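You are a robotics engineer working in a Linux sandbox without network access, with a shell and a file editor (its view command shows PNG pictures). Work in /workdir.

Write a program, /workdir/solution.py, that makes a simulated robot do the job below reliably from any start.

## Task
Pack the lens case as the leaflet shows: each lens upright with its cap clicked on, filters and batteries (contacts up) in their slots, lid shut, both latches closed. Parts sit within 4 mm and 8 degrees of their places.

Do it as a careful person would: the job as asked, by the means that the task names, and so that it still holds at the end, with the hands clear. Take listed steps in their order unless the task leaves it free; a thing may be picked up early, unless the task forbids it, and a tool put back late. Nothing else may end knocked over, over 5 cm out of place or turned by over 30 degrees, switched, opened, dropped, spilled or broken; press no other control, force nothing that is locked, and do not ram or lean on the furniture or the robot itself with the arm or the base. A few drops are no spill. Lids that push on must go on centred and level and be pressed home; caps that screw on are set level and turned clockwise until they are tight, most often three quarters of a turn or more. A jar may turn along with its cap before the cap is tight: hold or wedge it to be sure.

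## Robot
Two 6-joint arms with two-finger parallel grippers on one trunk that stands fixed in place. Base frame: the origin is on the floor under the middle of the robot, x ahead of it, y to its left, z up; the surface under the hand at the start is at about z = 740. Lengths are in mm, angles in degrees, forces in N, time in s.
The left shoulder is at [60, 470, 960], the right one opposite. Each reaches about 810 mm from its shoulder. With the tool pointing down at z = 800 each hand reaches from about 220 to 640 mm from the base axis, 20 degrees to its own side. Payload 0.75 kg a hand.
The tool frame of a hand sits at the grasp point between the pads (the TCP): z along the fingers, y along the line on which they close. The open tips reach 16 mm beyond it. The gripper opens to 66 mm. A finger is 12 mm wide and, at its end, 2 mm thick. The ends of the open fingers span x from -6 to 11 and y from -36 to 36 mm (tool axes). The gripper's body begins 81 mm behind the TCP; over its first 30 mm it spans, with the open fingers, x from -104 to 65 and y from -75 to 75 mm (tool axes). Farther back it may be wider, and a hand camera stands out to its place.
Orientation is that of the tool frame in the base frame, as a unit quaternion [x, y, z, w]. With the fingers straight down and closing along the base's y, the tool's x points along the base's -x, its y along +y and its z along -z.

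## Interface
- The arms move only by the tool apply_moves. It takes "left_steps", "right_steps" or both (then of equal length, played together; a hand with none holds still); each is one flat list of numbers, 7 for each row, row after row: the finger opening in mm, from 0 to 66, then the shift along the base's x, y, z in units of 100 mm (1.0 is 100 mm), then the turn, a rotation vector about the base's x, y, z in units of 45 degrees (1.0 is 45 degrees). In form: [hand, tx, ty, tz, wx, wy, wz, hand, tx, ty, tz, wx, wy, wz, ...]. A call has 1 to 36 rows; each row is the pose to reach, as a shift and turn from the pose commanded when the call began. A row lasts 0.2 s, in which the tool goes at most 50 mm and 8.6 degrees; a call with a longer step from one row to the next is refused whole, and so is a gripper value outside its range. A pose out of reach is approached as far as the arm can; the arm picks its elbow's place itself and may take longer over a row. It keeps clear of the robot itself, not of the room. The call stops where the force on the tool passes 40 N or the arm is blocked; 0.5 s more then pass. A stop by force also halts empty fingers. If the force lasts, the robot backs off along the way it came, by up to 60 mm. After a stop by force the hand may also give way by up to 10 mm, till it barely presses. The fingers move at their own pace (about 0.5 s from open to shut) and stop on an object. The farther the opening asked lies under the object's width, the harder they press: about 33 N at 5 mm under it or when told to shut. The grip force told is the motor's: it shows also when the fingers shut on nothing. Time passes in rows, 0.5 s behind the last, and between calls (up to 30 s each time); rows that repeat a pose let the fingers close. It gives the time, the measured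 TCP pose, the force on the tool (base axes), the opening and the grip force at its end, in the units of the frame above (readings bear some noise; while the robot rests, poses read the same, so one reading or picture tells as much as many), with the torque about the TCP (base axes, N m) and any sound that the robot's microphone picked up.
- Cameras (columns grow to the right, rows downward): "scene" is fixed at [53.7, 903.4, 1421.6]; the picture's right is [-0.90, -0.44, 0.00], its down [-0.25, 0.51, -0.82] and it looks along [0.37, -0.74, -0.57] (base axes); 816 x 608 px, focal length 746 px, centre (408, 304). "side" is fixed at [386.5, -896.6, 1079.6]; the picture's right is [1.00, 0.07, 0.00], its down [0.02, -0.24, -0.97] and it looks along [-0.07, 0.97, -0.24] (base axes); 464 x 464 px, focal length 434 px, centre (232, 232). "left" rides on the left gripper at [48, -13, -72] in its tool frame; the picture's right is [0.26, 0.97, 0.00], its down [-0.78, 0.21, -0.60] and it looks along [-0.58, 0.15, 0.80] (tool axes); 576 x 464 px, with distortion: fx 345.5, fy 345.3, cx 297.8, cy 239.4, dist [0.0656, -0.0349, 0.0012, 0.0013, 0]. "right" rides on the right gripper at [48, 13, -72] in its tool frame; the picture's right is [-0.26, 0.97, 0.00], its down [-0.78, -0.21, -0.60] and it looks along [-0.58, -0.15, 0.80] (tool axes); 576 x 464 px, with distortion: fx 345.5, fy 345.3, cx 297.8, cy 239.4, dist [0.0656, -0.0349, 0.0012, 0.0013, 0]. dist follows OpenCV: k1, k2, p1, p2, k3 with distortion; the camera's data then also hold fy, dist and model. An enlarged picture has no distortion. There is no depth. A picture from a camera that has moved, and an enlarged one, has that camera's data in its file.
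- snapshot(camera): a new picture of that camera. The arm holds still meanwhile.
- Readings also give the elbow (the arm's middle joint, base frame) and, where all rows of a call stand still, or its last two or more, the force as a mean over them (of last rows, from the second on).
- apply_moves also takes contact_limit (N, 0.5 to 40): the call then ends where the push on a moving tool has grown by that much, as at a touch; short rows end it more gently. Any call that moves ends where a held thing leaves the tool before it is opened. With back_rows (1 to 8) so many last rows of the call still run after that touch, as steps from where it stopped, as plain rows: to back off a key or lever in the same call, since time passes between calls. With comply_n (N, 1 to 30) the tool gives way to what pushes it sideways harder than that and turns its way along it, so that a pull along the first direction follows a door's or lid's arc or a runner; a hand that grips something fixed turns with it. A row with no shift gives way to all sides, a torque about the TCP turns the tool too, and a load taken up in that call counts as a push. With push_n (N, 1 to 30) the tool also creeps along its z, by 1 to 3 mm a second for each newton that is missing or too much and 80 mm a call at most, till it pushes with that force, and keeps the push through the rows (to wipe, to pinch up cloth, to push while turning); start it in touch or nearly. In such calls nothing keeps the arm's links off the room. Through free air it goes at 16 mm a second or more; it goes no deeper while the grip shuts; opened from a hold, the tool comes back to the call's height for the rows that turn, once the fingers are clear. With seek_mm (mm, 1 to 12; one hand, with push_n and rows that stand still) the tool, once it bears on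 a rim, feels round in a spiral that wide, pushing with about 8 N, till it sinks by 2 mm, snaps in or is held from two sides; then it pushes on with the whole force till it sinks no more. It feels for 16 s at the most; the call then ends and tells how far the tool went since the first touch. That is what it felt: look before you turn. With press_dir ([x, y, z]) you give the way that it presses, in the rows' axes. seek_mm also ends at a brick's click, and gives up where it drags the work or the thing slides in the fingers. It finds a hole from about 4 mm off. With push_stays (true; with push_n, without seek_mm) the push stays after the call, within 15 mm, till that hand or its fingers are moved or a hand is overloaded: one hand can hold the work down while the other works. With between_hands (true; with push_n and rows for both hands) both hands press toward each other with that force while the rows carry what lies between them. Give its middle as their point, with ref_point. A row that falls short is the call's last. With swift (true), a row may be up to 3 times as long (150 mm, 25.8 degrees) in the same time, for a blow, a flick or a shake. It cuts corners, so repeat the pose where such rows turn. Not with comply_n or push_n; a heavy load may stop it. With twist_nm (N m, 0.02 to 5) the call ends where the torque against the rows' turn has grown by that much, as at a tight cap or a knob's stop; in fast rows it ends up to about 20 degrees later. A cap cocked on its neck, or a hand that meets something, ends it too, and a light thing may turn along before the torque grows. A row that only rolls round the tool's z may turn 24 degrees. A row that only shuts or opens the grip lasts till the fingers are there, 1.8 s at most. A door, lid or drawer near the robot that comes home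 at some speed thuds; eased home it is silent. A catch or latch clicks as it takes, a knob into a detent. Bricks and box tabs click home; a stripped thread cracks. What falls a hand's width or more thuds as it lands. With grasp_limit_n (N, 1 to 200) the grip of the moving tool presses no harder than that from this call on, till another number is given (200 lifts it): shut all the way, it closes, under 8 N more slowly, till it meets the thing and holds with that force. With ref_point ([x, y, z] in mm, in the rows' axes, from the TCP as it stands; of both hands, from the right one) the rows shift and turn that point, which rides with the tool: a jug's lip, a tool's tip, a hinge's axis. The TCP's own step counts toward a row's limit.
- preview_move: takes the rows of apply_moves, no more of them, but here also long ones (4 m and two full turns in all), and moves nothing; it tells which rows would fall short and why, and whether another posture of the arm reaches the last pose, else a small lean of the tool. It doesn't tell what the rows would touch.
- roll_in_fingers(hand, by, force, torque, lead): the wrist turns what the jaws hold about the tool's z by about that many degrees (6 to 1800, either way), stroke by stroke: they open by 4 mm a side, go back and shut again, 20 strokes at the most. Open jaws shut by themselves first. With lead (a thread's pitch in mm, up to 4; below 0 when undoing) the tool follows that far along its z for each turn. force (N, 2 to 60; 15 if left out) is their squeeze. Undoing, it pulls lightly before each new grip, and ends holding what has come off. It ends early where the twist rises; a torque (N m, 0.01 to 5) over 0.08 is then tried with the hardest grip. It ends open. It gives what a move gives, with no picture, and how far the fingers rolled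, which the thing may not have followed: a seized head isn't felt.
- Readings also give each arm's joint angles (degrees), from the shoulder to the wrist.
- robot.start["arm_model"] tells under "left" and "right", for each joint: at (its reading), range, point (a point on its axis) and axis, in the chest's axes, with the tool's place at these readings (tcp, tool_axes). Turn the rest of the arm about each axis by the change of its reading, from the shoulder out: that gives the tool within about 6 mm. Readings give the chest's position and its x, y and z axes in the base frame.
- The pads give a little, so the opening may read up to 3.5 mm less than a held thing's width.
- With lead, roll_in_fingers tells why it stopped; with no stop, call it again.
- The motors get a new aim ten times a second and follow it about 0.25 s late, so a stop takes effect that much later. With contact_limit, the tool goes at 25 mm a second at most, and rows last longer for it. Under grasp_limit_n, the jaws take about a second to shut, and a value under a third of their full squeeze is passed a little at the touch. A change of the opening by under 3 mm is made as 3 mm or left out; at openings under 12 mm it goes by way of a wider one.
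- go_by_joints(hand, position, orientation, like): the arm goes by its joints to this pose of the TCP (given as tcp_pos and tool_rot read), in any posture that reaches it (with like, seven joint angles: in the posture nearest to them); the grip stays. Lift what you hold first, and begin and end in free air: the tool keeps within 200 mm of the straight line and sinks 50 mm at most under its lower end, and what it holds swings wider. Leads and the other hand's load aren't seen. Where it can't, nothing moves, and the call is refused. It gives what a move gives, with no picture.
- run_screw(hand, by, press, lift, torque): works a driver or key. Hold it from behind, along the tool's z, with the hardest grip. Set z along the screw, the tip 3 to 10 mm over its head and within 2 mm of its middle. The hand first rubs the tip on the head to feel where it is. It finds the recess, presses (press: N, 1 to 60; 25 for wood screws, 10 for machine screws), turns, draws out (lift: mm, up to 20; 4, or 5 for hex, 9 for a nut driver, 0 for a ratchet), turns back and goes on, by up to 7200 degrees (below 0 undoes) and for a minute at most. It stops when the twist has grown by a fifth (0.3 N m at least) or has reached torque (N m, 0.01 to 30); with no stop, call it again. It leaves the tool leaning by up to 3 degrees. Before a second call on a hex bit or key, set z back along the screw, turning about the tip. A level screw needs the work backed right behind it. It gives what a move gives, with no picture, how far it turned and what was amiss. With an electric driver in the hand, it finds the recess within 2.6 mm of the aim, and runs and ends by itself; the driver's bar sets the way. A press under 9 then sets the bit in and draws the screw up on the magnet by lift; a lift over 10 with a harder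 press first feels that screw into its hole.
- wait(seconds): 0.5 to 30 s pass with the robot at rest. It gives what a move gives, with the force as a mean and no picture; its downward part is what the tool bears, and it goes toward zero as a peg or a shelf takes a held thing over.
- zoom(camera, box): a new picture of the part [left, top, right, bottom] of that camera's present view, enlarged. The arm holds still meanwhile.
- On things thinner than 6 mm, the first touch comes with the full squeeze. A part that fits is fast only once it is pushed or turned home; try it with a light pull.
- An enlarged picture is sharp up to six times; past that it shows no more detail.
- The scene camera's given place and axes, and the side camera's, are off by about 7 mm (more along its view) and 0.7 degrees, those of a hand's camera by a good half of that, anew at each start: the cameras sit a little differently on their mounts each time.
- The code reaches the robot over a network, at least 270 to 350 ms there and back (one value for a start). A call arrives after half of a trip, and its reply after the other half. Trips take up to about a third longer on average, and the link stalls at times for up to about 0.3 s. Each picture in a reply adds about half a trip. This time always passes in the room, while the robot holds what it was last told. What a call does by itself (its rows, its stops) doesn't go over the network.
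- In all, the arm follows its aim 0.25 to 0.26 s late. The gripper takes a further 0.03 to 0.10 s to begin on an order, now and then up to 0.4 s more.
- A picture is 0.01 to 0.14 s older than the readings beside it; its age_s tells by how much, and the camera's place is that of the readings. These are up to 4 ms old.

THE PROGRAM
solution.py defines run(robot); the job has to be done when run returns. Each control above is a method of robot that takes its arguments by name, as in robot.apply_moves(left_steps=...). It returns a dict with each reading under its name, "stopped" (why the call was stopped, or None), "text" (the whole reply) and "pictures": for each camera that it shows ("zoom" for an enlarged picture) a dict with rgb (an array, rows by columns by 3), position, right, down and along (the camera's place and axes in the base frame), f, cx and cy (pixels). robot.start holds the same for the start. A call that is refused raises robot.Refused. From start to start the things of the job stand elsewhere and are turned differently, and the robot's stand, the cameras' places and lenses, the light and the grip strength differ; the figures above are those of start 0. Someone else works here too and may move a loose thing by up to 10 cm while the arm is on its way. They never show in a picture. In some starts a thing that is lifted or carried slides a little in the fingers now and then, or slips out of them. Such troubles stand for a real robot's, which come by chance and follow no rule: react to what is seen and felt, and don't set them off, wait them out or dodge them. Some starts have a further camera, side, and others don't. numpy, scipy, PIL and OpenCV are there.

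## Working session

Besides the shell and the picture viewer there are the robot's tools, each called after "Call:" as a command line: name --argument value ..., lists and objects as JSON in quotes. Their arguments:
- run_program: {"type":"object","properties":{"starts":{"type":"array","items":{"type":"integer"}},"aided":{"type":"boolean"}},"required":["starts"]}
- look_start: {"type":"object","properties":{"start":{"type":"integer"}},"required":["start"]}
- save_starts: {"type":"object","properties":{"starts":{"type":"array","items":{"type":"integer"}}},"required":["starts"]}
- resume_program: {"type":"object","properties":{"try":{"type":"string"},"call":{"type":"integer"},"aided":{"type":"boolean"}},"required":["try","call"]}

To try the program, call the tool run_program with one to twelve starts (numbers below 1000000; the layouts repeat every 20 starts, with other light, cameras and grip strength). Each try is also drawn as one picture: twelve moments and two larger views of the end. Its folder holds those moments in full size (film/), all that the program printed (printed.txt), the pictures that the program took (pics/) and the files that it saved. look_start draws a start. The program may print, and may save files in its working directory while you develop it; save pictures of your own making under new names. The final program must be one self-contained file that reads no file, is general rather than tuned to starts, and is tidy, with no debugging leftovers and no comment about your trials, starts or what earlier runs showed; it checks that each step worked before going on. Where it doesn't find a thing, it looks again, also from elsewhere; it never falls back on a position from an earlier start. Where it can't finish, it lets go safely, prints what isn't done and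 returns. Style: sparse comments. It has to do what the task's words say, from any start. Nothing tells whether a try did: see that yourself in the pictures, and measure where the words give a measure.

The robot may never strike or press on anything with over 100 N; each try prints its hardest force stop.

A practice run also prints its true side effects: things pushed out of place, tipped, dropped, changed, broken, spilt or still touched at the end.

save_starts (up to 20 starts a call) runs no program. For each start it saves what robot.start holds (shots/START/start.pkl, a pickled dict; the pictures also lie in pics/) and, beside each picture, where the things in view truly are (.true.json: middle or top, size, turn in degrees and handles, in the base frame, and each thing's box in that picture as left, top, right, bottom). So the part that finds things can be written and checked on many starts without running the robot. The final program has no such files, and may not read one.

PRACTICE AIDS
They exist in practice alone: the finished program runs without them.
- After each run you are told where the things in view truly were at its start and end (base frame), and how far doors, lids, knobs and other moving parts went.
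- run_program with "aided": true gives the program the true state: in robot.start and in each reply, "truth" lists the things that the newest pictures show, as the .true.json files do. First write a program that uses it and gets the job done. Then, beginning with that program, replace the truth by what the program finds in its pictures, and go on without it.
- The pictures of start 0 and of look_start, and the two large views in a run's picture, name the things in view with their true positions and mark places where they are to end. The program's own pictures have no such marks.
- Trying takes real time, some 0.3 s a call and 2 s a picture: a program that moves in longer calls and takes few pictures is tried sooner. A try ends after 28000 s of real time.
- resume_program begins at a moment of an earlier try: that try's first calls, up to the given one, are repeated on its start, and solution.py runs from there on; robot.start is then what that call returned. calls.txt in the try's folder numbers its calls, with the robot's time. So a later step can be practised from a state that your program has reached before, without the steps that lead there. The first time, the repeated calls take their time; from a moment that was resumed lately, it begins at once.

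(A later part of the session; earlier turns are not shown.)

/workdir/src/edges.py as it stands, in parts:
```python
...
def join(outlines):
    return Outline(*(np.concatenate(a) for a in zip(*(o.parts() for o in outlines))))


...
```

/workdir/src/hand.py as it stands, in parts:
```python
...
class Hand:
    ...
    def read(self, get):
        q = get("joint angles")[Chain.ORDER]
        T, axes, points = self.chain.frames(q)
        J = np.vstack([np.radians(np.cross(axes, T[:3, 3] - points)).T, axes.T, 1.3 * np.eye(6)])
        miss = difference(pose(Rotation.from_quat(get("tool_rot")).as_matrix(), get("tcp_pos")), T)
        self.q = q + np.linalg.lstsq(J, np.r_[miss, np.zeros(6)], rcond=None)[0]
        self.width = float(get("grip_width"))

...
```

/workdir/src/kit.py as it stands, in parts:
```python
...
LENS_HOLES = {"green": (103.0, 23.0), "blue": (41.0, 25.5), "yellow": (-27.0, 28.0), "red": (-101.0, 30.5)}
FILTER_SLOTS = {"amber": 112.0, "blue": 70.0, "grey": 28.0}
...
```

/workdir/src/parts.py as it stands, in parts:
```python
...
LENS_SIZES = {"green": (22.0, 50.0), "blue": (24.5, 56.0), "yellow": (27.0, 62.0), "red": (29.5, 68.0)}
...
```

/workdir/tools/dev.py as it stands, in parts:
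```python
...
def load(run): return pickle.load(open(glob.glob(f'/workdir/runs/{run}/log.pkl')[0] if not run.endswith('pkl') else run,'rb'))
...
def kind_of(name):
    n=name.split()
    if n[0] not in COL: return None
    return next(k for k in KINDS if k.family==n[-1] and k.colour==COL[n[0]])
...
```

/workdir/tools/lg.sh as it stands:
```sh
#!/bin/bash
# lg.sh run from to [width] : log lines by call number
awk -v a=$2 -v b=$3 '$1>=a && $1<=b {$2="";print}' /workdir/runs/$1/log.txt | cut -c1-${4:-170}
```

Call:
run_program --starts '[40,41,42,44,45,48,50,51,52,56,57,59]' --aided true

```text
start 40: the program ran to its end; ended at 1016 s after 429 calls; force stops 0; side effects: none; picture: runs/030_start40/film.png
truly, at the start (base frame, mm): wide lens middle [431.0, 207.0, 776.0], turned 0.0 degrees; normal lens middle [518.0, 407.0, 779.0], turned 146.0 degrees; portrait lens middle [525.0, 245.0, 782.0], turned -90.0 degrees; long lens middle [284.0, 255.0, 785.0], turned -52.0 degrees; amber filter middle [330.0, -245.0, 778.0], turned -90.0 degrees; daylight filter middle [330.0, -295.0, 778.0], turned -90.0 degrees; dense filter middle [330.0, -195.0, 778.0], turned -90.0 degrees; camera battery middle [379.0, 277.0, 779.0], turned 100.0 degrees; camera battery middle [393.0, 346.0, 779.0], turned 111.0 degrees; wide lens cap middle [341.0, -344.0, 756.0], turned 3.0 degrees; normal lens cap middle [580.0, -304.0, 753.0], turned -13.0 degrees; portrait lens cap middle [477.0, -200.0, 756.0], turned -156.0 degrees; long lens cap middle [430.0, -300.0, 756.0], turned -90.0 degrees; left case latch middle [287.0, 105.0, 780.0], turned to 75.0 degrees (shut 0.0, open 75.0); right case latch middle [287.0, -65.0, 780.0], turned to 75.0 degrees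 (shut 0.0, open 75.0); lens case middle [399.0, 20.0, 773.0], turned -90.0 degrees
truly, at the end (base frame, mm): wide lens middle [432.0, 123.0, 784.0], turned 75.0 degrees; normal lens middle [434.0, 59.0, 787.0], turned 16.0 degrees; portrait lens middle [433.0, -9.0, 790.0], turned -117.0 degrees; amber filter middle [355.0, 131.0, 784.0], turned 90.0 degrees; daylight filter middle [356.0, 89.0, 784.0], turned 90.0 degrees; dense filter middle [355.0, 48.0, 784.0], turned 90.0 degrees; camera battery middle [355.0, -81.0, 787.0], turned -90.0 degrees; camera battery middle [355.0, -21.0, 787.0], turned -90.0 degrees; wide lens cap middle [432.0, 123.0, 812.0], turned -73.0 degrees; normal lens cap middle [434.0, 59.0, 818.0], turned 23.0 degrees; portrait lens cap middle [433.0, -9.0, 824.0], turned -169.0 degrees; long lens cap middle [434.0, -81.0, 830.0], turned 97.0 degrees; right case latch middle [307.0, -66.0, 795.0], turned to -0.0 degrees (shut 0.0, open 75.0); left case latch middle [307.0, 104.0, 795.0], turned to -0.0 degrees (shut 0.0, open 75.0); leaflet middle [691.0, 380.0, 873.0], turned -92.0 degrees; white lead middle [640.0, -276.0, 743.0]
truly, parts that move: left case latch turns from 0 (shut) to 75 (open) degrees: 75 at the start, -0 to 75 on the way, -0 at the end; right case latch turns from 0 (shut) to 75 (open) degrees: 75 at the start, -0 to 75 on the way, -0 at the end; lens case lid turns from 0 (shut) to 100 (open) degrees: 100 at the start, -0 to 100 on the way, -0 at the end
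The case is packed, shut and latched.

start 41: the program ran to its end; ended at 1062 s after 435 calls; force stops 0; side effects: none; picture: runs/030_start41/film.png
truly, at the start (base frame, mm): wide lens middle [426.0, 212.0, 776.0], turned 165.0 degrees; normal lens middle [541.0, 480.0, 764.0], turned -6.0 degrees; portrait lens middle [557.0, 290.0, 782.0], turned 94.0 degrees; long lens middle [437.0, 335.0, 785.0], turned 149.0 degrees; amber filter middle [330.0, -245.0, 778.0], turned -90.0 degrees; daylight filter middle [330.0, -295.0, 778.0], turned -90.0 degrees; dense filter middle [330.0, -195.0, 778.0], turned -90.0 degrees; camera battery middle [316.0, 294.0, 779.0], turned -25.0 degrees; camera battery middle [302.0, 378.0, 779.0], turned 167.0 degrees; wide lens cap middle [430.0, -378.0, 756.0], turned 90.0 degrees; normal lens cap middle [411.0, -182.0, 756.0], turned 37.0 degrees; portrait lens cap middle [539.0, -163.0, 756.0], turned -177.0 degrees; long lens cap middle [477.0, -267.0, 756.0], turned 97.0 degrees; left case latch middle [287.0, 105.0, 780.0], turned to 75.0 degrees (shut 0.0, open 75.0); lens case lid middle [552.0, 20.0, 882.0], turned to 100.0 degrees (shut 0.0, open 100.0); lens case middle [399.0, 20.0, 773.0], turned -90.0 degrees
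truly, at the end (base frame, mm): wide lens middle [433.0, 124.0, 784.0], turned 158.0 degrees; normal lens middle [434.0, 61.0, 787.0], turned -18.0 degrees; portrait lens middle [433.0, -8.0, 790.0], turned 90.0 degrees; long lens middle [434.0, -81.0, 793.0], turned -93.0 degrees; amber filter middle [356.0, 132.0, 784.0], turned 90.0 degrees; daylight filter middle [356.0, 89.0, 784.0], turned 90.0 degrees; dense filter middle [356.0, 47.0, 784.0], turned 90.0 degrees; camera battery middle [356.0, -81.0, 787.0], turned 90.0 degrees; camera battery middle [356.0, -21.0, 787.0], turned -90.0 degrees; wide lens cap middle [433.0, 124.0, 812.0], turned -19.0 degrees; normal lens cap middle [434.0, 61.0, 818.0], turned -51.0 degrees; portrait lens cap middle [433.0, -8.0, 824.0], turned 92.0 degrees; long lens cap middle [434.0, -81.0, 830.0], turned -93.0 degrees; right case latch middle [308.0, -65.0, 795.0], turned to -0.0 degrees (shut 0.0, open 75.0); left case latch middle [307.0, 105.0, 795.0], turned to -0.0 degrees (shut 0.0, open 75.0); white lead middle [640.0, -276.0, 743.0]
truly, parts that move: left case latch turns from 0 (shut) to 75 (open) degrees: 75 at the start, -0 to 75 on the way, -0 at the end; lens case lid turns from 0 (shut) to 100 (open) degrees: 100 at the start, -0 to 100 on the way, -0 at the end; right case latch turns from 0 (shut) to 75 (open) degrees: 75 at the start, -0 to 75 on the way, -0 at the end
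The case is packed, shut and latched.

start 42: the program ran to its end; ended at 1061 s after 431 calls; force stops 0; side effects: none; picture: runs/030_start42/film.png
truly, at the start (base frame, mm): wide lens middle [293.0, 234.0, 776.0], turned 47.0 degrees; normal lens middle [313.0, 399.0, 779.0], turned -170.0 degrees; portrait lens middle [416.0, 224.0, 782.0], turned -16.0 degrees; long lens middle [425.0, 345.0, 785.0], turned -90.0 degrees; amber filter middle [330.0, -245.0, 778.0], turned -90.0 degrees; daylight filter middle [330.0, -295.0, 778.0], turned -90.0 degrees; dense filter middle [330.0, -195.0, 778.0], turned -90.0 degrees; camera battery middle [502.0, 371.0, 779.0], turned 161.0 degrees; camera battery middle [331.0, 317.0, 779.0], turned -132.0 degrees; wide lens cap middle [544.0, -366.0, 756.0], turned 66.0 degrees; normal lens cap middle [407.0, -189.0, 756.0], turned -75.0 degrees; portrait lens cap middle [573.0, -190.0, 756.0], turned 158.0 degrees; long lens cap middle [444.0, -327.0, 756.0], turned -147.0 degrees; left case latch middle [287.0, 105.0, 780.0], turned to 75.0 degrees (shut 0.0, open 75.0); lens case middle [399.0, 20.0, 773.0], turned -90.0 degrees; lens case lid middle [552.0, 20.0, 882.0], turned to 100.0 degrees (shut 0.0, open 100.0)
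truly, at the end (base frame, mm): wide lens middle [432.0, 122.0, 784.0], turned 169.0 degrees; normal lens middle [431.0, 60.0, 787.0], turned 36.0 degrees; portrait lens middle [434.0, -7.0, 790.0], turned 105.0 degrees; long lens middle [433.0, -82.0, 793.0], turned 45.0 degrees; amber filter middle [355.0, 131.0, 784.0], turned 90.0 degrees; daylight filter middle [355.0, 89.0, 784.0], turned 90.0 degrees; dense filter middle [354.0, 47.0, 784.0], turned 90.0 degrees; camera battery middle [354.0, -21.0, 787.0], turned 90.0 degrees; camera battery middle [355.0, -80.0, 787.0], turned -90.0 degrees; wide lens cap middle [432.0, 122.0, 812.0], turned -126.0 degrees; long lens cap middle [433.0, -82.0, 830.0], turned -7.0 degrees; right case latch middle [307.0, -65.0, 795.0], turned to -0.0 degrees (shut 0.0, open 75.0); left case latch middle [307.0, 105.0, 795.0], turned to -0.0 degrees (shut 0.0, open 75.0); white lead middle [640.0, -276.0, 743.0]
truly, parts that move: left case latch turns from 0 (shut) to 75 (open) degrees: 75 at the start, -0 to 75 on the way, -0 at the end; lens case lid turns from 0 (shut) to 100 (open) degrees: 100 at the start, -0 to 100 on the way, -0 at the end; right case latch turns from 0 (shut) to 75 (open) degrees: 75 at the start, -0 to 75 on the way, -0 at the end
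The case is packed, shut and latched.

start 44: the program ran to its end; ended at 1125 s after 461 calls; force stops 0; side effects: none; picture: runs/030_start44/film.png
truly, at the start (base frame, mm): wide lens middle [559.0, 367.0, 776.0], turned 43.0 degrees; normal lens middle [308.0, 412.0, 779.0], turned 48.0 degrees; portrait lens middle [525.0, 245.0, 782.0], turned -90.0 degrees; long lens middle [425.0, 345.0, 785.0], turned -90.0 degrees; amber filter middle [330.0, -245.0, 778.0], turned -90.0 degrees; daylight filter middle [330.0, -295.0, 778.0], turned -90.0 degrees; dense filter middle [330.0, -195.0, 778.0], turned -90.0 degrees; camera battery middle [237.0, 270.0, 750.0], turned 16.0 degrees; camera battery middle [506.0, 297.0, 779.0], turned 93.0 degrees; wide lens cap middle [525.0, -300.0, 756.0], turned -90.0 degrees; normal lens cap middle [531.0, -366.0, 756.0], turned 162.0 degrees; portrait lens cap middle [558.0, -202.0, 756.0], turned -113.0 degrees; long lens cap middle [420.0, -351.0, 756.0], turned 104.0 degrees; left case latch middle [287.0, 105.0, 780.0], turned to 75.0 degrees (shut 0.0, open 75.0); lens case lid middle [552.0, 20.0, 882.0], turned to 100.0 degrees (shut 0.0, open 100.0); lens case middle [399.0, 20.0, 773.0], turned -90.0 degrees
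truly, at the end (base frame, mm): wide lens middle [432.0, 122.0, 784.0], turned 52.0 degrees; normal lens middle [432.0, 59.0, 787.0], turned -108.0 degrees; portrait lens middle [432.0, -9.0, 790.0], turned -9.0 degrees; long lens middle [433.0, -82.0, 793.0], turned 22.0 degrees; amber filter middle [354.0, 131.0, 784.0], turned 90.0 degrees; daylight filter middle [355.0, 88.0, 784.0], turned 90.0 degrees; dense filter middle [354.0, 46.0, 784.0], turned 90.0 degrees; camera battery middle [355.0, -80.0, 787.0], turned -90.0 degrees; camera battery middle [354.0, -21.0, 787.0], turned 90.0 degrees; wide lens cap middle [432.0, 122.0, 812.0], turned 64.0 degrees; normal lens cap middle [432.0, 59.0, 818.0], turned 17.0 degrees; portrait lens cap middle [432.0, -9.0, 824.0], turned 157.0 degrees; long lens cap middle [433.0, -82.0, 830.0], turned -127.0 degrees; right case latch middle [307.0, -65.0, 795.0], turned to -0.0 degrees (shut 0.0, open 75.0); left case latch middle [307.0, 105.0, 795.0], turned to -0.0 degrees (shut 0.0, open 75.0); white lead middle [640.0, -276.0, 743.0]
truly, parts that move: left case latch turns from 0 (shut) to 75 (open) degrees: 75 at the start, -0 to 75 on the way, -0 at the end; lens case lid turns from 0 (shut) to 100 (open) degrees: 100 at the start, -0 to 100 on the way, -0 at the end; right case latch turns from 0 (shut) to 75 (open) degrees: 75 at the start, -0 to 75 on the way, -0 at the end
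The case is packed, shut and latched.

start 45: the program ran to its end; ended at 1087 s after 428 calls; force stops 0; side effects: none; picture: runs/030_start45/film.png
truly, at the start (base frame, mm): wide lens middle [552.0, 341.0, 776.0], turned 175.0 degrees; normal lens middle [501.0, 473.0, 764.0], turned 1.0 degrees; portrait lens middle [545.0, 272.0, 782.0], turned -100.0 degrees; long lens middle [419.0, 329.0, 785.0], turned -105.0 degrees; amber filter middle [330.0, -245.0, 778.0], turned -90.0 degrees; daylight filter middle [330.0, -295.0, 778.0], turned -90.0 degrees; dense filter middle [330.0, -195.0, 778.0], turned -90.0 degrees; camera battery middle [297.0, 269.0, 779.0], turned 70.0 degrees; camera battery middle [300.0, 373.0, 779.0], turned -141.0 degrees; wide lens cap middle [339.0, -348.0, 756.0], turned 69.0 degrees; normal lens cap middle [445.0, -169.0, 756.0], turned 98.0 degrees; portrait lens cap middle [577.0, -313.0, 754.0], turned -158.0 degrees; long lens cap middle [477.0, -305.0, 756.0], turned -11.0 degrees; left case latch middle [287.0, 105.0, 780.0], turned to 75.0 degrees (shut 0.0, open 75.0); lens case middle [399.0, 20.0, 773.0], turned -90.0 degrees; lens case lid middle [552.0, 20.0, 882.0], turned to 100.0 degrees (shut 0.0, open 100.0)
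truly, at the end (base frame, mm): wide lens middle [431.0, 122.0, 784.0], turned -146.0 degrees; normal lens middle [432.0, 59.0, 787.0], turned 4.0 degrees; portrait lens middle [433.0, -8.0, 790.0], turned -143.0 degrees; long lens middle [433.0, -82.0, 793.0], turned 92.0 degrees; amber filter middle [355.0, 131.0, 784.0], turned 90.0 degrees; daylight filter middle [354.0, 89.0, 784.0], turned 90.0 degrees; dense filter middle [356.0, 47.0, 784.0], turned 90.0 degrees; camera battery middle [355.0, -80.0, 787.0], turned -90.0 degrees; camera battery middle [355.0, -20.0, 787.0], turned -90.0 degrees; wide lens cap middle [431.0, 122.0, 812.0], turned -7.0 degrees; normal lens cap middle [432.0, 59.0, 818.0], turned 38.0 degrees; portrait lens cap middle [433.0, -8.0, 824.0], turned -127.0 degrees; long lens cap middle [433.0, -82.0, 830.0], turned 170.0 degrees; right case latch middle [307.0, -66.0, 795.0], turned to -0.0 degrees (shut 0.0, open 75.0); left case latch middle [307.0, 104.0, 795.0], turned to -0.0 degrees (shut 0.0, open 75.0); leaflet middle [698.0, 409.0, 873.0], turned -90.0 degrees
truly, parts that move: left case latch turns from 0 (shut) to 75 (open) degrees: 75 at the start, -0 to 75 on the way, -0 at the end; lens case lid turns from 0 (shut) to 100 (open) degrees: 100 at the start, -0 to 100 on the way, -0 at the end; right case latch turns from 0 (shut) to 75 (open) degrees: 75 at the start, -0 to 75 on the way, -0 at the end
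The case is packed, shut and latched.

start 48: the program ran to its end; ended at 1076 s after 439 calls; force stops 0; side effects: none; picture: runs/030_start48/film.png
truly, at the start (base frame, mm): wide lens middle [310.0, 476.0, 762.0], turned 177.0 degrees; normal lens middle [514.0, 398.0, 779.0], turned -41.0 degrees; portrait lens middle [511.0, 213.0, 782.0], turned -24.0 degrees; long lens middle [359.0, 314.0, 785.0], turned 89.0 degrees; amber filter middle [330.0, -245.0, 778.0], turned -90.0 degrees; daylight filter middle [330.0, -295.0, 778.0], turned -90.0 degrees; dense filter middle [330.0, -195.0, 778.0], turned -90.0 degrees; camera battery middle [285.0, 283.0, 779.0], turned -90.0 degrees; camera battery middle [287.0, 329.0, 779.0], turned 123.0 degrees; wide lens cap middle [583.0, -341.0, 752.0], turned -87.0 degrees; normal lens cap middle [445.0, -188.0, 756.0], turned 123.0 degrees; portrait lens cap middle [548.0, -239.0, 756.0], turned -140.0 degrees; long lens cap middle [444.0, -315.0, 756.0], turned -136.0 degrees; left case latch middle [287.0, 105.0, 780.0], turned to 75.0 degrees (shut 0.0, open 75.0); lens case middle [399.0, 20.0, 773.0], turned -90.0 degrees; lens case lid middle [552.0, 20.0, 882.0], turned to 100.0 degrees (shut 0.0, open 100.0)
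truly, at the end (base frame, mm): wide lens middle [432.0, 122.0, 784.0], turned 47.0 degrees; normal lens middle [432.0, 61.0, 787.0], turned -94.0 degrees; portrait lens middle [434.0, -8.0, 790.0], turned 64.0 degrees; long lens middle [433.0, -82.0, 793.0], turned -71.0 degrees; amber filter middle [355.0, 131.0, 784.0], turned 92.0 degrees; daylight filter middle [355.0, 90.0, 784.0], turned 90.0 degrees; dense filter middle [354.0, 47.0, 784.0], turned 90.0 degrees; camera battery middle [356.0, -81.0, 787.0], turned 90.0 degrees; camera battery middle [356.0, -21.0, 787.0], turned -90.0 degrees; wide lens cap middle [432.0, 122.0, 812.0], turned -44.0 degrees; normal lens cap middle [432.0, 61.0, 818.0], turned 60.0 degrees; portrait lens cap middle [434.0, -8.0, 824.0], turned -171.0 degrees; long lens cap middle [433.0, -82.0, 830.0], turned -5.0 degrees; right case latch middle [307.0, -65.0, 795.0], turned to -0.0 degrees (shut 0.0, open 75.0); left case latch middle [307.0, 105.0, 795.0], turned to -0.0 degrees (shut 0.0, open 75.0); white lead middle [640.0, -276.0, 743.0]
truly, parts that move: left case latch turns from 0 (shut) to 75 (open) degrees: 75 at the start, -0 to 75 on the way, -0 at the end; lens case lid turns from 0 (shut) to 100 (open) degrees: 100 at the start, -0 to 100 on the way, -0 at the end; right case latch turns from 0 (shut) to 75 (open) degrees: 75 at the start, -0 to 75 on the way, -0 at the end
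The case is packed, shut and latched.

start 50: the program ran to its end; ended at 1083 s after 436 calls; force stops 0; side effects: none; picture: runs/030_start50/film.png
truly, at the start (base frame, mm): wide lens middle [358.0, 208.0, 776.0], turned 29.0 degrees; normal lens middle [508.0, 391.0, 779.0], turned -61.0 degrees; portrait lens middle [542.0, 238.0, 782.0], turned -69.0 degrees; long lens middle [418.0, 364.0, 785.0], turned -126.0 degrees; amber filter middle [330.0, -245.0, 778.0], turned -90.0 degrees; daylight filter middle [330.0, -295.0, 778.0], turned -90.0 degrees; dense filter middle [330.0, -195.0, 778.0], turned -90.0 degrees; camera battery middle [360.0, 293.0, 779.0], turned 101.0 degrees; camera battery middle [295.0, 330.0, 779.0], turned 57.0 degrees; wide lens cap middle [417.0, -204.0, 756.0], turned -36.0 degrees; normal lens cap middle [562.0, -371.0, 756.0], turned -89.0 degrees; portrait lens cap middle [525.0, -205.0, 756.0], turned -90.0 degrees; long lens cap middle [446.0, -283.0, 756.0], turned -99.0 degrees; left case latch middle [287.0, 105.0, 780.0], turned to 75.0 degrees (shut 0.0, open 75.0); lens case middle [399.0, 20.0, 773.0], turned -90.0 degrees; lens case lid middle [552.0, 20.0, 882.0], turned to 100.0 degrees (shut 0.0, open 100.0)
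truly, at the end (base frame, mm): wide lens middle [433.0, 122.0, 784.0], turned 149.0 degrees; normal lens middle [435.0, 60.0, 787.0], turned 101.0 degrees; portrait lens middle [433.0, -8.0, 790.0], turned 106.0 degrees; long lens middle [435.0, -82.0, 793.0], turned 41.0 degrees; amber filter middle [355.0, 131.0, 784.0], turned 90.0 degrees; daylight filter middle [355.0, 89.0, 784.0], turned 90.0 degrees; dense filter middle [355.0, 47.0, 784.0], turned 90.0 degrees; camera battery middle [356.0, -80.0, 787.0], turned -90.0 degrees; camera battery middle [354.0, -20.0, 787.0], turned 90.0 degrees; wide lens cap middle [433.0, 122.0, 812.0], turned -135.0 degrees; normal lens cap middle [435.0, 60.0, 818.0], turned 179.0 degrees; portrait lens cap middle [433.0, -8.0, 824.0], turned -147.0 degrees; long lens cap middle [435.0, -82.0, 830.0], turned 58.0 degrees; right case latch middle [308.0, -65.0, 795.0], turned to -0.0 degrees (shut 0.0, open 75.0); left case latch middle [307.0, 105.0, 795.0], turned to -0.0 degrees (shut 0.0, open 75.0); white lead middle [640.0, -276.0, 743.0]
truly, parts that move: left case latch turns from 0 (shut) to 75 (open) degrees: 75 at the start, -0 to 75 on the way, -0 at the end; lens case lid turns from 0 (shut) to 100 (open) degrees: 100 at the start, -0 to 100 on the way, -0 at the end; right case latch turns from 0 (shut) to 75 (open) degrees: 75 at the start, -0 to 75 on the way, -0 at the end
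The case is packed, shut and latched.

start 51: the program ran to its end; ended at 1194 s after 473 calls; force stops 0; side effects: none; picture: runs/030_start51/film.png
truly, at the start (base frame, mm): wide lens middle [362.0, 204.0, 776.0], turned -101.0 degrees; normal lens middle [356.0, 440.0, 774.0], turned -153.0 degrees; portrait lens middle [543.0, 401.0, 782.0], turned -160.0 degrees; long lens middle [453.0, 325.0, 785.0], turned -97.0 degrees; amber filter middle [330.0, -245.0, 778.0], turned -90.0 degrees; daylight filter middle [330.0, -295.0, 778.0], turned -90.0 degrees; dense filter middle [330.0, -195.0, 778.0], turned -90.0 degrees; camera battery middle [234.0, 241.0, 750.0], turned -63.0 degrees; camera battery middle [445.0, 396.0, 779.0], turned 166.0 degrees; wide lens cap middle [471.0, -193.0, 756.0], turned -96.0 degrees; normal lens cap middle [393.0, -196.0, 756.0], turned -90.0 degrees; portrait lens cap middle [561.0, -160.0, 756.0], turned -65.0 degrees; long lens cap middle [445.0, -331.0, 756.0], turned 78.0 degrees; left case latch middle [287.0, 105.0, 780.0], turned to 75.0 degrees (shut 0.0, open 75.0); right case latch middle [287.0, -65.0, 780.0], turned to 75.0 degrees (shut 0.0, open 75.0); lens case lid middle [552.0, 20.0, 882.0], turned to 100.0 degrees (shut 0.0, open 100.0)
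truly, at the end (base frame, mm): wide lens middle [431.0, 124.0, 784.0], turned -141.0 degrees; normal lens middle [430.0, 61.0, 787.0], turned 166.0 degrees; portrait lens middle [432.0, -8.0, 790.0], turned 73.0 degrees; long lens middle [433.0, -82.0, 793.0], turned 68.0 degrees; amber filter middle [352.0, 132.0, 784.0], turned 91.0 degrees; daylight filter middle [352.0, 88.0, 784.0], turned 91.0 degrees; dense filter middle [353.0, 46.0, 784.0], turned 91.0 degrees; camera battery middle [353.0, -21.0, 787.0], turned -90.0 degrees; wide lens cap middle [431.0, 124.0, 812.0], turned -173.0 degrees; normal lens cap middle [430.0, 61.0, 818.0], turned 167.0 degrees; portrait lens cap middle [432.0, -8.0, 824.0], turned -171.0 degrees; long lens cap middle [433.0, -82.0, 830.0], turned -89.0 degrees; right case latch middle [306.0, -67.0, 795.0], turned to -0.0 degrees (shut 0.0, open 75.0); left case latch middle [304.0, 103.0, 795.0], turned to -0.0 degrees (shut 0.0, open 75.0); white lead middle [640.0, -276.0, 743.0]
truly, parts that move: left case latch turns from 0 (shut) to 75 (open) degrees: 75 at the start, -0 to 75 on the way, -0 at the end; right case latch turns from 0 (shut) to 75 (open) degrees: 75 at the start, -0 to 75 on the way, -0 at the end; lens case lid turns from 0 (shut) to 100 (open) degrees: 100 at the start, -0 to 100 on the way, -0 at the end
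The case is packed, shut and latched.

start 52: the program ran to its end; ended at 1106 s after 453 calls; force stops 0; side effects: none; picture: runs/030_start52/film.png
truly, at the start (base frame, mm): wide lens middle [426.0, 217.0, 776.0], turned -65.0 degrees; normal lens middle [544.0, 357.0, 779.0], turned -5.0 degrees; portrait lens middle [525.0, 245.0, 782.0], turned -90.0 degrees; long lens middle [453.0, 354.0, 785.0], turned 9.0 degrees; amber filter middle [330.0, -245.0, 778.0], turned -90.0 degrees; daylight filter middle [330.0, -295.0, 778.0], turned -90.0 degrees; dense filter middle [330.0, -195.0, 778.0], turned -90.0 degrees; camera battery middle [313.0, 386.0, 779.0], turned -32.0 degrees; camera battery middle [351.0, 286.0, 779.0], turned -126.0 degrees; wide lens cap middle [550.0, -319.0, 756.0], turned 16.0 degrees; normal lens cap middle [459.0, -177.0, 756.0], turned -128.0 degrees; portrait lens cap middle [562.0, -193.0, 756.0], turned -108.0 degrees; long lens cap middle [468.0, -357.0, 756.0], turned -79.0 degrees; left case latch middle [287.0, 105.0, 780.0], turned to 75.0 degrees (shut 0.0, open 75.0); lens case middle [399.0, 20.0, 773.0], turned -90.0 degrees; lens case lid middle [552.0, 20.0, 882.0], turned to 100.0 degrees (shut 0.0, open 100.0)
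truly, at the end (base frame, mm): wide lens middle [433.0, 123.0, 784.0], turned 103.0 degrees; normal lens middle [433.0, 61.0, 787.0], turned 118.0 degrees; portrait lens middle [435.0, -8.0, 790.0], turned -14.0 degrees; long lens middle [434.0, -83.0, 793.0], turned -175.0 degrees; amber filter middle [356.0, 131.0, 784.0], turned 90.0 degrees; daylight filter middle [355.0, 89.0, 784.0], turned 90.0 degrees; dense filter middle [355.0, 47.0, 784.0], turned 90.0 degrees; camera battery middle [354.0, -80.0, 787.0], turned 90.0 degrees; camera battery middle [356.0, -20.0, 787.0], turned -90.0 degrees; wide lens cap middle [433.0, 123.0, 812.0], turned -83.0 degrees; normal lens cap middle [433.0, 61.0, 818.0], turned 161.0 degrees; portrait lens cap middle [435.0, -8.0, 824.0], turned -162.0 degrees; long lens cap middle [434.0, -83.0, 830.0], turned 101.0 degrees; right case latch middle [307.0, -66.0, 795.0], turned to -0.0 degrees (shut 0.0, open 75.0); left case latch middle [307.0, 104.0, 795.0], turned to -0.0 degrees (shut 0.0, open 75.0); white lead middle [640.0, -276.0, 743.0]
truly, parts that move: left case latch turns from 0 (shut) to 75 (open) degrees: 75 at the start, -0 to 75 on the way, -0 at the end; lens case lid turns from 0 (shut) to 100 (open) degrees: 100 at the start, -0 to 100 on the way, -0 at the end; right case latch turns from 0 (shut) to 75 (open) degrees: 75 at the start, -0 to 75 on the way, -0 at the end
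The case is packed, shut and latched.

start 56: the program ran to its end; ended at 1228 s after 502 calls; force stops 0; side effects: none; picture: runs/030_start56/film.png
truly, at the start (base frame, mm): wide lens middle [231.0, 202.0, 762.0], turned 97.0 degrees; normal lens middle [494.0, 234.0, 779.0], turned -13.0 degrees; portrait lens middle [406.0, 220.0, 782.0], turned 136.0 degrees; long lens middle [479.0, 372.0, 785.0], turned -62.0 degrees; amber filter middle [330.0, -245.0, 778.0], turned -90.0 degrees; daylight filter middle [330.0, -295.0, 778.0], turned -90.0 degrees; dense filter middle [330.0, -195.0, 778.0], turned -90.0 degrees; camera battery middle [344.0, 395.0, 779.0], turned 83.0 degrees; camera battery middle [316.0, 303.0, 779.0], turned 88.0 degrees; wide lens cap middle [567.0, -322.0, 756.0], turned -49.0 degrees; normal lens cap middle [411.0, -189.0, 756.0], turned 30.0 degrees; portrait lens cap middle [568.0, -201.0, 756.0], turned 167.0 degrees; long lens cap middle [371.0, -346.0, 756.0], turned -10.0 degrees; left case latch middle [287.0, 105.0, 780.0], turned to 75.0 degrees (shut 0.0, open 75.0); lens case lid middle [552.0, 20.0, 882.0], turned to 100.0 degrees (shut 0.0, open 100.0); right case latch middle [287.0, -65.0, 780.0], turned to 75.0 degrees (shut 0.0, open 75.0)
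truly, at the end (base frame, mm): normal lens middle [433.0, 61.0, 787.0], turned 158.0 degrees; portrait lens middle [433.0, -9.0, 790.0], turned -108.0 degrees; long lens middle [433.0, -82.0, 793.0], turned 44.0 degrees; amber filter middle [355.0, 131.0, 784.0], turned 90.0 degrees; daylight filter middle [355.0, 89.0, 784.0], turned 90.0 degrees; dense filter middle [354.0, 46.0, 784.0], turned 90.0 degrees; camera battery middle [355.0, -21.0, 787.0], turned -90.0 degrees; wide lens cap middle [433.0, 121.0, 812.0], turned 78.0 degrees; right case latch middle [307.0, -66.0, 795.0], turned to -0.0 degrees (shut 0.0, open 75.0); left case latch middle [307.0, 104.0, 795.0], turned to -0.0 degrees (shut 0.0, open 75.0); leaflet middle [720.0, 427.0, 873.0], turned -88.0 degrees; white lead middle [640.0, -276.0, 743.0]
truly, parts that move: left case latch turns from 0 (shut) to 75 (open) degrees: 75 at the start, -0 to 75 on the way, -0 at the end; lens case lid turns from 0 (shut) to 100 (open) degrees: 100 at the start, -0 to 100 on the way, -0 at the end; right case latch turns from 0 (shut) to 75 (open) degrees: 75 at the start, -0 to 75 on the way, -0 at the end
The case is packed, shut and latched.

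start 57: the program ran to its end; ended at 1280 s after 509 calls; force stops 0; side effects: none; picture: runs/030_start57/film.png
truly, at the start (base frame, mm): wide lens middle [472.0, 441.0, 770.0], turned 27.0 degrees; normal lens middle [543.0, 316.0, 779.0], turned 52.0 degrees; portrait lens middle [261.0, 312.0, 777.0], turned 5.0 degrees; long lens middle [447.0, 334.0, 785.0], turned -157.0 degrees; amber filter middle [330.0, -245.0, 778.0], turned -90.0 degrees; daylight filter middle [330.0, -295.0, 778.0], turned -90.0 degrees; dense filter middle [330.0, -195.0, 778.0], turned -90.0 degrees; camera battery middle [368.0, 285.0, 779.0], turned 50.0 degrees; camera battery middle [341.0, 372.0, 779.0], turned 22.0 degrees; wide lens cap middle [559.0, -283.0, 756.0], turned 156.0 degrees; normal lens cap middle [527.0, -374.0, 756.0], turned -81.0 degrees; portrait lens cap middle [467.0, -182.0, 756.0], turned -81.0 degrees; long lens cap middle [449.0, -279.0, 756.0], turned 34.0 degrees; left case latch middle [287.0, 105.0, 780.0], turned to 75.0 degrees (shut 0.0, open 75.0); right case latch middle [287.0, -65.0, 780.0], turned to 75.0 degrees (shut 0.0, open 75.0); lens case middle [399.0, 20.0, 773.0], turned -90.0 degrees
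truly, at the end (base frame, mm): wide lens middle [433.0, 123.0, 784.0], turned -118.0 degrees; normal lens middle [435.0, 61.0, 787.0], turned 55.0 degrees; portrait lens middle [434.0, -8.0, 790.0], turned 135.0 degrees; long lens middle [435.0, -81.0, 793.0], turned -65.0 degrees; amber filter middle [356.0, 132.0, 784.0], turned 90.0 degrees; daylight filter middle [356.0, 89.0, 784.0], turned 90.0 degrees; dense filter middle [356.0, 48.0, 784.0], turned 90.0 degrees; camera battery middle [355.0, -79.0, 787.0], turned 90.0 degrees; camera battery middle [356.0, -21.0, 787.0], turned 90.0 degrees; wide lens cap middle [433.0, 123.0, 812.0], turned 96.0 degrees; normal lens cap middle [435.0, 61.0, 818.0], turned 113.0 degrees; portrait lens cap middle [434.0, -8.0, 824.0], turned 173.0 degrees; long lens cap middle [435.0, -81.0, 830.0], turned -20.0 degrees; right case latch middle [308.0, -65.0, 795.0], turned to -0.0 degrees (shut 0.0, open 75.0); left case latch middle [308.0, 105.0, 795.0], turned to -0.0 degrees (shut 0.0, open 75.0); leaflet middle [710.0, 397.0, 873.0], turned -84.0 degrees
truly, parts that move: left case latch turns from 0 (shut) to 75 (open) degrees: 75 at the start, -0 to 75 on the way, -0 at the end; right case latch turns from 0 (shut) to 75 (open) degrees: 75 at the start, -0 to 75 on the way, -0 at the end; lens case lid turns from 0 (shut) to 100 (open) degrees: 100 at the start, -0 to 100 on the way, -0 at the end
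The case is packed, shut and latched.

start 59: the program ran to its end; ended at 1233 s after 470 calls; force stops 0; side effects: none; picture: runs/030_start59/film.png
truly, at the start (base frame, mm): wide lens middle [498.0, 409.0, 776.0], turned 177.0 degrees; normal lens middle [515.0, 343.0, 779.0], turned -15.0 degrees; portrait lens middle [514.0, 260.0, 782.0], turned -58.0 degrees; long lens middle [410.0, 391.0, 785.0], turned -116.0 degrees; amber filter middle [330.0, -245.0, 778.0], turned -90.0 degrees; daylight filter middle [330.0, -295.0, 778.0], turned -90.0 degrees; dense filter middle [330.0, -195.0, 778.0], turned -90.0 degrees; camera battery middle [333.0, 286.0, 779.0], turned -50.0 degrees; camera battery middle [441.0, 282.0, 779.0], turned -10.0 degrees; wide lens cap middle [296.0, -368.0, 756.0], turned -168.0 degrees; normal lens cap middle [467.0, -200.0, 756.0], turned -110.0 degrees; portrait lens cap middle [561.0, -169.0, 756.0], turned 106.0 degrees; long lens cap middle [451.0, -318.0, 756.0], turned 2.0 degrees; left case latch middle [287.0, 105.0, 780.0], turned to 75.0 degrees (shut 0.0, open 75.0); right case latch middle [287.0, -65.0, 780.0], turned to 75.0 degrees (shut 0.0, open 75.0); lens case lid middle [552.0, 20.0, 882.0], turned to 100.0 degrees (shut 0.0, open 100.0)
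truly, at the end (base frame, mm): wide lens middle [434.0, 123.0, 784.0], turned 81.0 degrees; normal lens middle [434.0, 61.0, 787.0], turned 152.0 degrees; portrait lens middle [433.0, -7.0, 790.0], turned 25.0 degrees; long lens middle [432.0, -82.0, 793.0], turned 57.0 degrees; amber filter middle [355.0, 132.0, 784.0], turned 90.0 degrees; daylight filter middle [355.0, 90.0, 784.0], turned 90.0 degrees; camera battery middle [356.0, -20.0, 787.0], turned 90.0 degrees; camera battery middle [355.0, -80.0, 787.0], turned -91.0 degrees; wide lens cap middle [434.0, 123.0, 812.0], turned 76.0 degrees; normal lens cap middle [434.0, 61.0, 818.0], turned 144.0 degrees; portrait lens cap middle [433.0, -7.0, 824.0], turned 48.0 degrees; long lens cap middle [432.0, -82.0, 830.0], turned 36.0 degrees; left case latch middle [307.0, 105.0, 795.0], turned to -0.0 degrees (shut 0.0, open 75.0); right case latch middle [307.0, -65.0, 795.0], turned to -0.0 degrees (shut 0.0, open 75.0); leaflet middle [696.0, 424.0, 873.0], turned -93.0 degrees; white lead middle [640.0, -276.0, 743.0]
truly, parts that move: left case latch turns from 0 (shut) to 75 (open) degrees: 75 at the start, -0 to 75 on the way, -0 at the end; right case latch turns from 0 (shut) to 75 (open) degrees: 75 at the start, -0 to 75 on the way, -0 at the end; lens case lid turns from 0 (shut) to 100 (open) degrees: 100 at the start, -0 to 100 on the way, -0 at the end
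The case is packed, shut and latched.
```

```bash
cd /workdir; mkdir -p old/src6; cp src/*.py old/src6/; cat > tools/ck.py <<'E'
"""true end state from aided logs"""
exec(open('/workdir/tools/rp.py').read())
for d in sorted(glob.glob(f'/workdir/runs/{sys.argv[1]}_*')):
    run=os.path.basename(d);log=load(run);last={};case=None;sounds=[];fmax=0
    for e in log:
        r=e.get('r') or {}
        if r.get('heard'): sounds.append(str(r['heard']))
        for t in r.get('truth',[]):
            if t['name']=='lens case': case=np.array(t['centre'])
            if 'size' in t and kind_of(t['name']):
                key=t['name']
                if 'battery' in key:
                    if case is None or abs(t['centre'][1]-case[1]+70)>45 or abs(t['centre'][0]-case[0]+44)>10: continue
                    key+=str(t['centre'][1]-case[1]>-70)
                last[key]=t
    o=case+(6,0,-22);bad=[];worst=0
    for key,t in last.items():
        k=kind_of(t['name']);p=np.array(t['centre'])-o
        if k.round: seat=(28,LENS_HOLES[k.colour][0],8+LENS_SIZES[k.colour][1]*(0.5 if k.family=='lens' else 1)+3*(k.family=='cap'))
        elif k.family=='filter': seat=(-50,FILTER_SLOTS[k.colour],33)
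        else: seat=(-50,-40 if key.endswith('True') else -100,36)
        d=p-seat;worst=max(worst,np.linalg.norm(d))
        if np.linalg.norm(d[:2])>3.5 or abs(d[2])>0.6 or (t['tilt']>3 and k.family!='filter') or min(t['tilt']%90,90-t['tilt']%90)>3: bad.append((key,d.tolist(),t['tilt']))
    s=' '.join(sounds)
    print(run,len(last),'worst %.1f'%worst,bad,{w:s.count(w) for w in('snap','click','thud','crack') if w in s})
E
python3 tools/ck.py 030; python3 tools/sm.py $(cd runs; ls -d 030_*)
```

```text
030_start40 13 worst 1.4 [] {'snap': 4, 'click': 2}
030_start41 13 worst 1.4 [] {'snap': 4, 'click': 2}
030_start42 13 worst 2.0 [] {'snap': 4, 'click': 2}
030_start44 13 worst 2.2 [] {'snap': 4, 'click': 2, 'thud': 1}
030_start45 13 worst 2.2 [] {'snap': 4, 'click': 2}
030_start48 13 worst 1.4 [] {'snap': 4, 'click': 2}
030_start50 13 worst 2.2 [] {'snap': 4, 'click': 2}
030_start51 13 worst 2.0 [] {'snap': 4, 'click': 2}
030_start52 13 worst 2.0 [] {'snap': 4, 'click': 2}
030_start56 13 worst 1.4 [] {'snap': 4, 'click': 2}
030_start57 13 worst 2.0 [] {'snap': 4, 'click': 2}
030_start59 13 worst 1.4 [] {'snap': 4, 'click': 2}
030_start40 yel@83+25[seek] END cpu 69@429[]
030_start41 bll@63+43[put*2,search] ba@327+24[seek] ba@351+27[seek] END cpu 83@435[]
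030_start42 rel@107+30[it is not where it was ,search] END cpu 73@431[]
030_start44 ba@343+64[put*3] LID@407+11[thud] END cpu 95@461[]
030_start45 END cpu 72@428[]
030_start48 rel@110+31[seek] amf@250+25[seek*2] ba@330+27[seek] ba@357+28[seek] END cpu 69@439[]
030_start50 yel@82+32[it is not where it was ,search] ba@352+29[seek] END cpu 77@436[]
030_start51 amf@252+27[seek] blf@279+34[it lies otherwise than ] ba@354+66[put*3] END cpu 95@473[]
030_start52 grc@132+49[it is not where it was ,search] ba@339+30[seek] END cpu 77@453[]
030_start56 grl@40+63[search,put*3] rel@145+36[it is not where it was ,search] blf@335+35[it lies otherwise than ] ba@395+27[seek] END cpu 82@502[]
030_start57 grl@40+37[search] yel@96+36[it is not where it was ,search,seek] rel@132+28[seek] blf@322+53[stopped in row 5 (right,search] ba@402+26[seek] END cpu 97@509[]
030_start59 grf@317+42[put*2,seek*4,it has jammed] ba@359+23[seek] ba@382+33[seek] END cpu 74@470[]
```

```bash
cd /workdir; bash tools/lg.sh 030_start44 407 418 170; echo; bash tools/lg.sh 030_start51 279 290 150; echo;  bash tools/lg.sh 030_start56 335 343 150; echo; bash tools/lg.sh 030_start59 324 359 165 | grep -v "hop miss\|fingers"
```

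```text
407  look l 126 d0.1/0.1 case[-0.2, -0.1, 0.0]
407  inspect [] [(np.float64(0.82), np.float64(1.1)), (np.float64(0.71), np.float64(1.5)), (np.float64(0.79), np.float64(1.9)), (np.float64(0.85), np.float64(2.0)), (np.f
407  LID
408  travel l [-80.0, 420.0, 260.0] h0 t10 s180 miss [1.7, -0.8, 0.5] cpu 0.0
409  fingers 66 -> 64.0 at [-81.3, -422.0, 264.1]
410  travel r [141.2, -183.1, 184.7] h95 t91 s0 miss [0.5, -0.5, 3.7] cpu 0.0
414  !! heard: thud
415  [('right case', 75.0), ('lens case ', -0.0)]
417  travel r [-16.0, -24.0, 215.4] h40 t25 s0 miss [2.5, -1.4, 4.2] cpu 0.1
418  look r 53 d0.2/0.1 case[-0.2, -0.1, 0.0]
418  shut? True [('lens case ', -0.0), ('right case', 75.0)]
418  LATCH left

279  look r 142 d1.2/0.1 case[-0.7, -0.5, 0.1] af0.83/0.0/0.5
279  confirm e0.90 off [2.8, 0.5, 3.2] amber filter [-52.9, 112.6, 33.5] t3.2 true [-53.0, 111.0, 33.0] t0
279  DONE amber filter [-52.9, 112.6, 33.5] t3.2 true [-53.0, 111.0, 33.0] t0
279  PACK blue filter [-75.0, -315.3, 26.7] t0.2 true [-75.0, -315.0, 27.0] t0
279  pick blue filter [-75.0, -315.3, 26.7] t0.2 true [-75.0, -315.0, 27.0] t0
279  plan 21 options 1 places cpu 0.1
280  fingers 64 -> 64.0 at [-33.8, 97.8, 91.4]
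283  travel r [-75.0, -314.7, 100.1] h-90 t20 s180 miss [0.4, -0.8, -1.0] cpu 0.1
284  look r 60 d0.2/0.1 case[-0.7, -0.5, 0.1] bf0.92/0.1/0.7
285  hop miss [-0.4, -1.1, -0.5] bias [-0.0, 0.0, 0.0, 0.1, -0.1, -0.2]
286  look r 46 d0.1/0.1 case[-0.7, -0.5, 0.1] bf0.91/0.1/0.7
288  fingers 0 -> 49.1 at [-75.4, -316.0, 52.8]
290  look r 40 d0.1/0.1 case[-0.7, -0.5, 0.1] bf0.95/0.6/0.8 w49.1 n1 m0.95 blue filter [-75.5, -314.0, 76.2] t0.5 true [-75.0, -314.0, 77.0] t0
290  put at [-50.9, 69.4, 33.0] [-0.0, 0.0, 1.0] depth 32.0

335  look r 149 d0.3/0.1 case[-0.5, -0.4, 0.0] af0.83/-0.0/0.5
335  confirm e0.82 off [2.2, -0.5, 5.2] amber filter [-49.8, 109.6, 32.5] t5.2 true [-50.0, 111.0, 33.0] t0
335  DONE amber filter [-49.8, 109.6, 32.5] t5.2 true [-50.0, 111.0, 33.0] t0
335  PACK blue filter [-75.0, -315.2, 26.8] t0.2 true [-75.0, -315.0, 27.0] t0
335  pick blue filter [-75.0, -315.2, 26.8] t0.2 true [-75.0, -315.0, 27.0] t0
335  plan 22 options 1 places cpu 0.1
336  fingers 64 -> 64.0 at [-46.7, 108.1, 97.4]
338  travel r [-75.1, -314.8, 100.2] h-89 t20 s180 miss [-0.6, -0.2, -0.9] cpu 0.1
339  look r 59 d0.7/0.1 case[-0.5, -0.4, 0.0] bf0.89/0.0/0.7
340  hop miss [0.4, -0.2, -0.1] bias [-0.2, 0.1, -0.1, 0.0, -0.1, 0.1]
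341  look r 48 d0.8/0.1 case[-0.5, -0.4, 0.0] bf0.89/-0.0/0.7
343  fingers 0 -> 48.9 at [-75.1, -315.6, 53.1]

327  look r 59 d0.2/0.1 case[-0.5, -0.2, -0.1] gf0.87/0.4/0.8 w49.0 n1 m0.87 grey filter [-74.3, -213.5, 75.5] t0.4 true [-74.0, -213.0, 76.0] t0
327  put at [-50.5, 27.9, 33.0] [-0.0, -0.0, 1.0] depth 32.0
329  travel r [-50.7, 29.5, 106.9] h89 t10 s180 miss [0.3, 0.9, 2.4] cpu 0.1
330  look r 154 d0.1/0.0 case[-0.2, -0.1, -0.0] gf0.41/0.4/0.8 gf0.34/0.1/0.9 gf0.37/0.2/0.9 gf0.65/0.4/0.9 w49.0 n41 m0.65 grey filter [-50.2, 26.6, 84.9] t0.5 true
332  look r 140 d0.4/0.0 case[-0.1, -0.0, -0.0] gf0.73/0.3/0.7 gf0.75/0.3/0.7 gf0.49/0.0/0.7 gf0.34/0.2/0.7 w49.0 n21 m0.73 grey filter [-49.0, 29.2, 71.8] t1.2 true
334  look r 153 d0.2/0.1 case[-0.1, 0.0, 0.0] gf0.73/0.2/0.7 gf0.50/0.3/0.7 gf0.60/-0.0/0.7 gf0.37/0.2/0.7 w49.0 n21 m0.73 grey filter [-50.3, 28.4, 70.9] t0.1 true 
335  SEEK [-49.1, 34.0, 91.3]
336  !! the right tool went since the first touch: [-3.5, -5.6, -30.7] | stopped in row 3 (right hand): it sank and bears again, or is held from two sides; the comma
337  sought [-52.8, 28.0, 61.0]
339  press [-0.0, -0.0, -2.5] off [0.0, 0.1, 3.4] force [0.0, -0.9, 2.4]
339  SEEK [-52.8, 28.1, 60.7]
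340  !! the right tool went since the first touch: [-0.5, 1.1, 0.9]
341  sought [-53.4, 30.6, 62.2]
341  SETBACK ('it has jammed', ['pack', 'put', 'lower'])
344  look r 123 d0.2/0.1 case[-0.4, 0.1, 0.1] gf0.54/0.3/0.8 gf0.62/0.2/0.7 gf0.51/0.3/0.8 gf0.28/0.3/0.7 w49.4 n21 m0.73 grey filter [-54.0, 29.5, 67.0] t7.4 true [
344  put at [-50.5, 27.9, 33.0] [-0.0, -0.0, 1.0] depth 32.0
346  travel r [-51.1, 31.2, 104.5] h84 t18 s180 miss [0.1, -0.5, 0.1] cpu 0.0
347  look r 117 d0.1/0.0 case[-0.6, 0.1, 0.1] gf0.75/0.4/0.8 gf0.39/0.4/0.7 gf0.33/0.2/0.8 gf0.31/0.3/0.7 w49.4 n21 m0.75 grey filter [-50.6, 27.3, 80.3] t0.3 true [
349  look r 113 d0.3/0.0 case[-0.7, 0.2, 0.1] gf0.74/0.3/0.8 gf0.26/0.4/0.7 gf0.65/0.1/0.8 gf0.30/0.3/0.7 w49.4 n21 m0.74 grey filter [-51.4, 28.1, 69.4] t0.2 true [
350  SEEK [-51.5, 32.5, 90.9]
351  !! the right tool went since the first touch: [-1.5, -3.8, -30.2] | stopped in row 3 (right hand): it sank and bears again, or is held from two sides; the comma
352  sought [-52.9, 28.9, 61.7]
354  press [-0.0, -0.0, -2.5] off [-0.3, 0.5, 3.6] force [-0.6, -1.5, 2.6]
354  SEEK [-53.2, 29.5, 61.0]
355  !! the right tool went since the first touch: [-0.6, 0.1, 0.5]
356  sought [-53.7, 29.3, 61.3]
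359  look r 98 d0.3/0.0 case[-0.7, -0.0, -0.0] gf0.74/0.3/0.5
359  confirm e0.77 off [1.8, -0.1, 1.8] grey filter [-50.5, 29.2, 32.9] t0.1 true [-51.0, 29.0, 33.0] t0
359  DONE grey filter [-50.5, 29.2, 32.9] t0.1 true [-51.0, 29.0, 33.0] t0
359  PACK battery [-72.0, 267.2, 27.5] t0.3 true [-72.0, 266.0, 28.0] t0
359  pick battery [-72.0, 267.2, 27.5] t0.3 true [-72.0, 266.0, 28.0] t0
359  plan 20 options 2 places cpu 0.1
```

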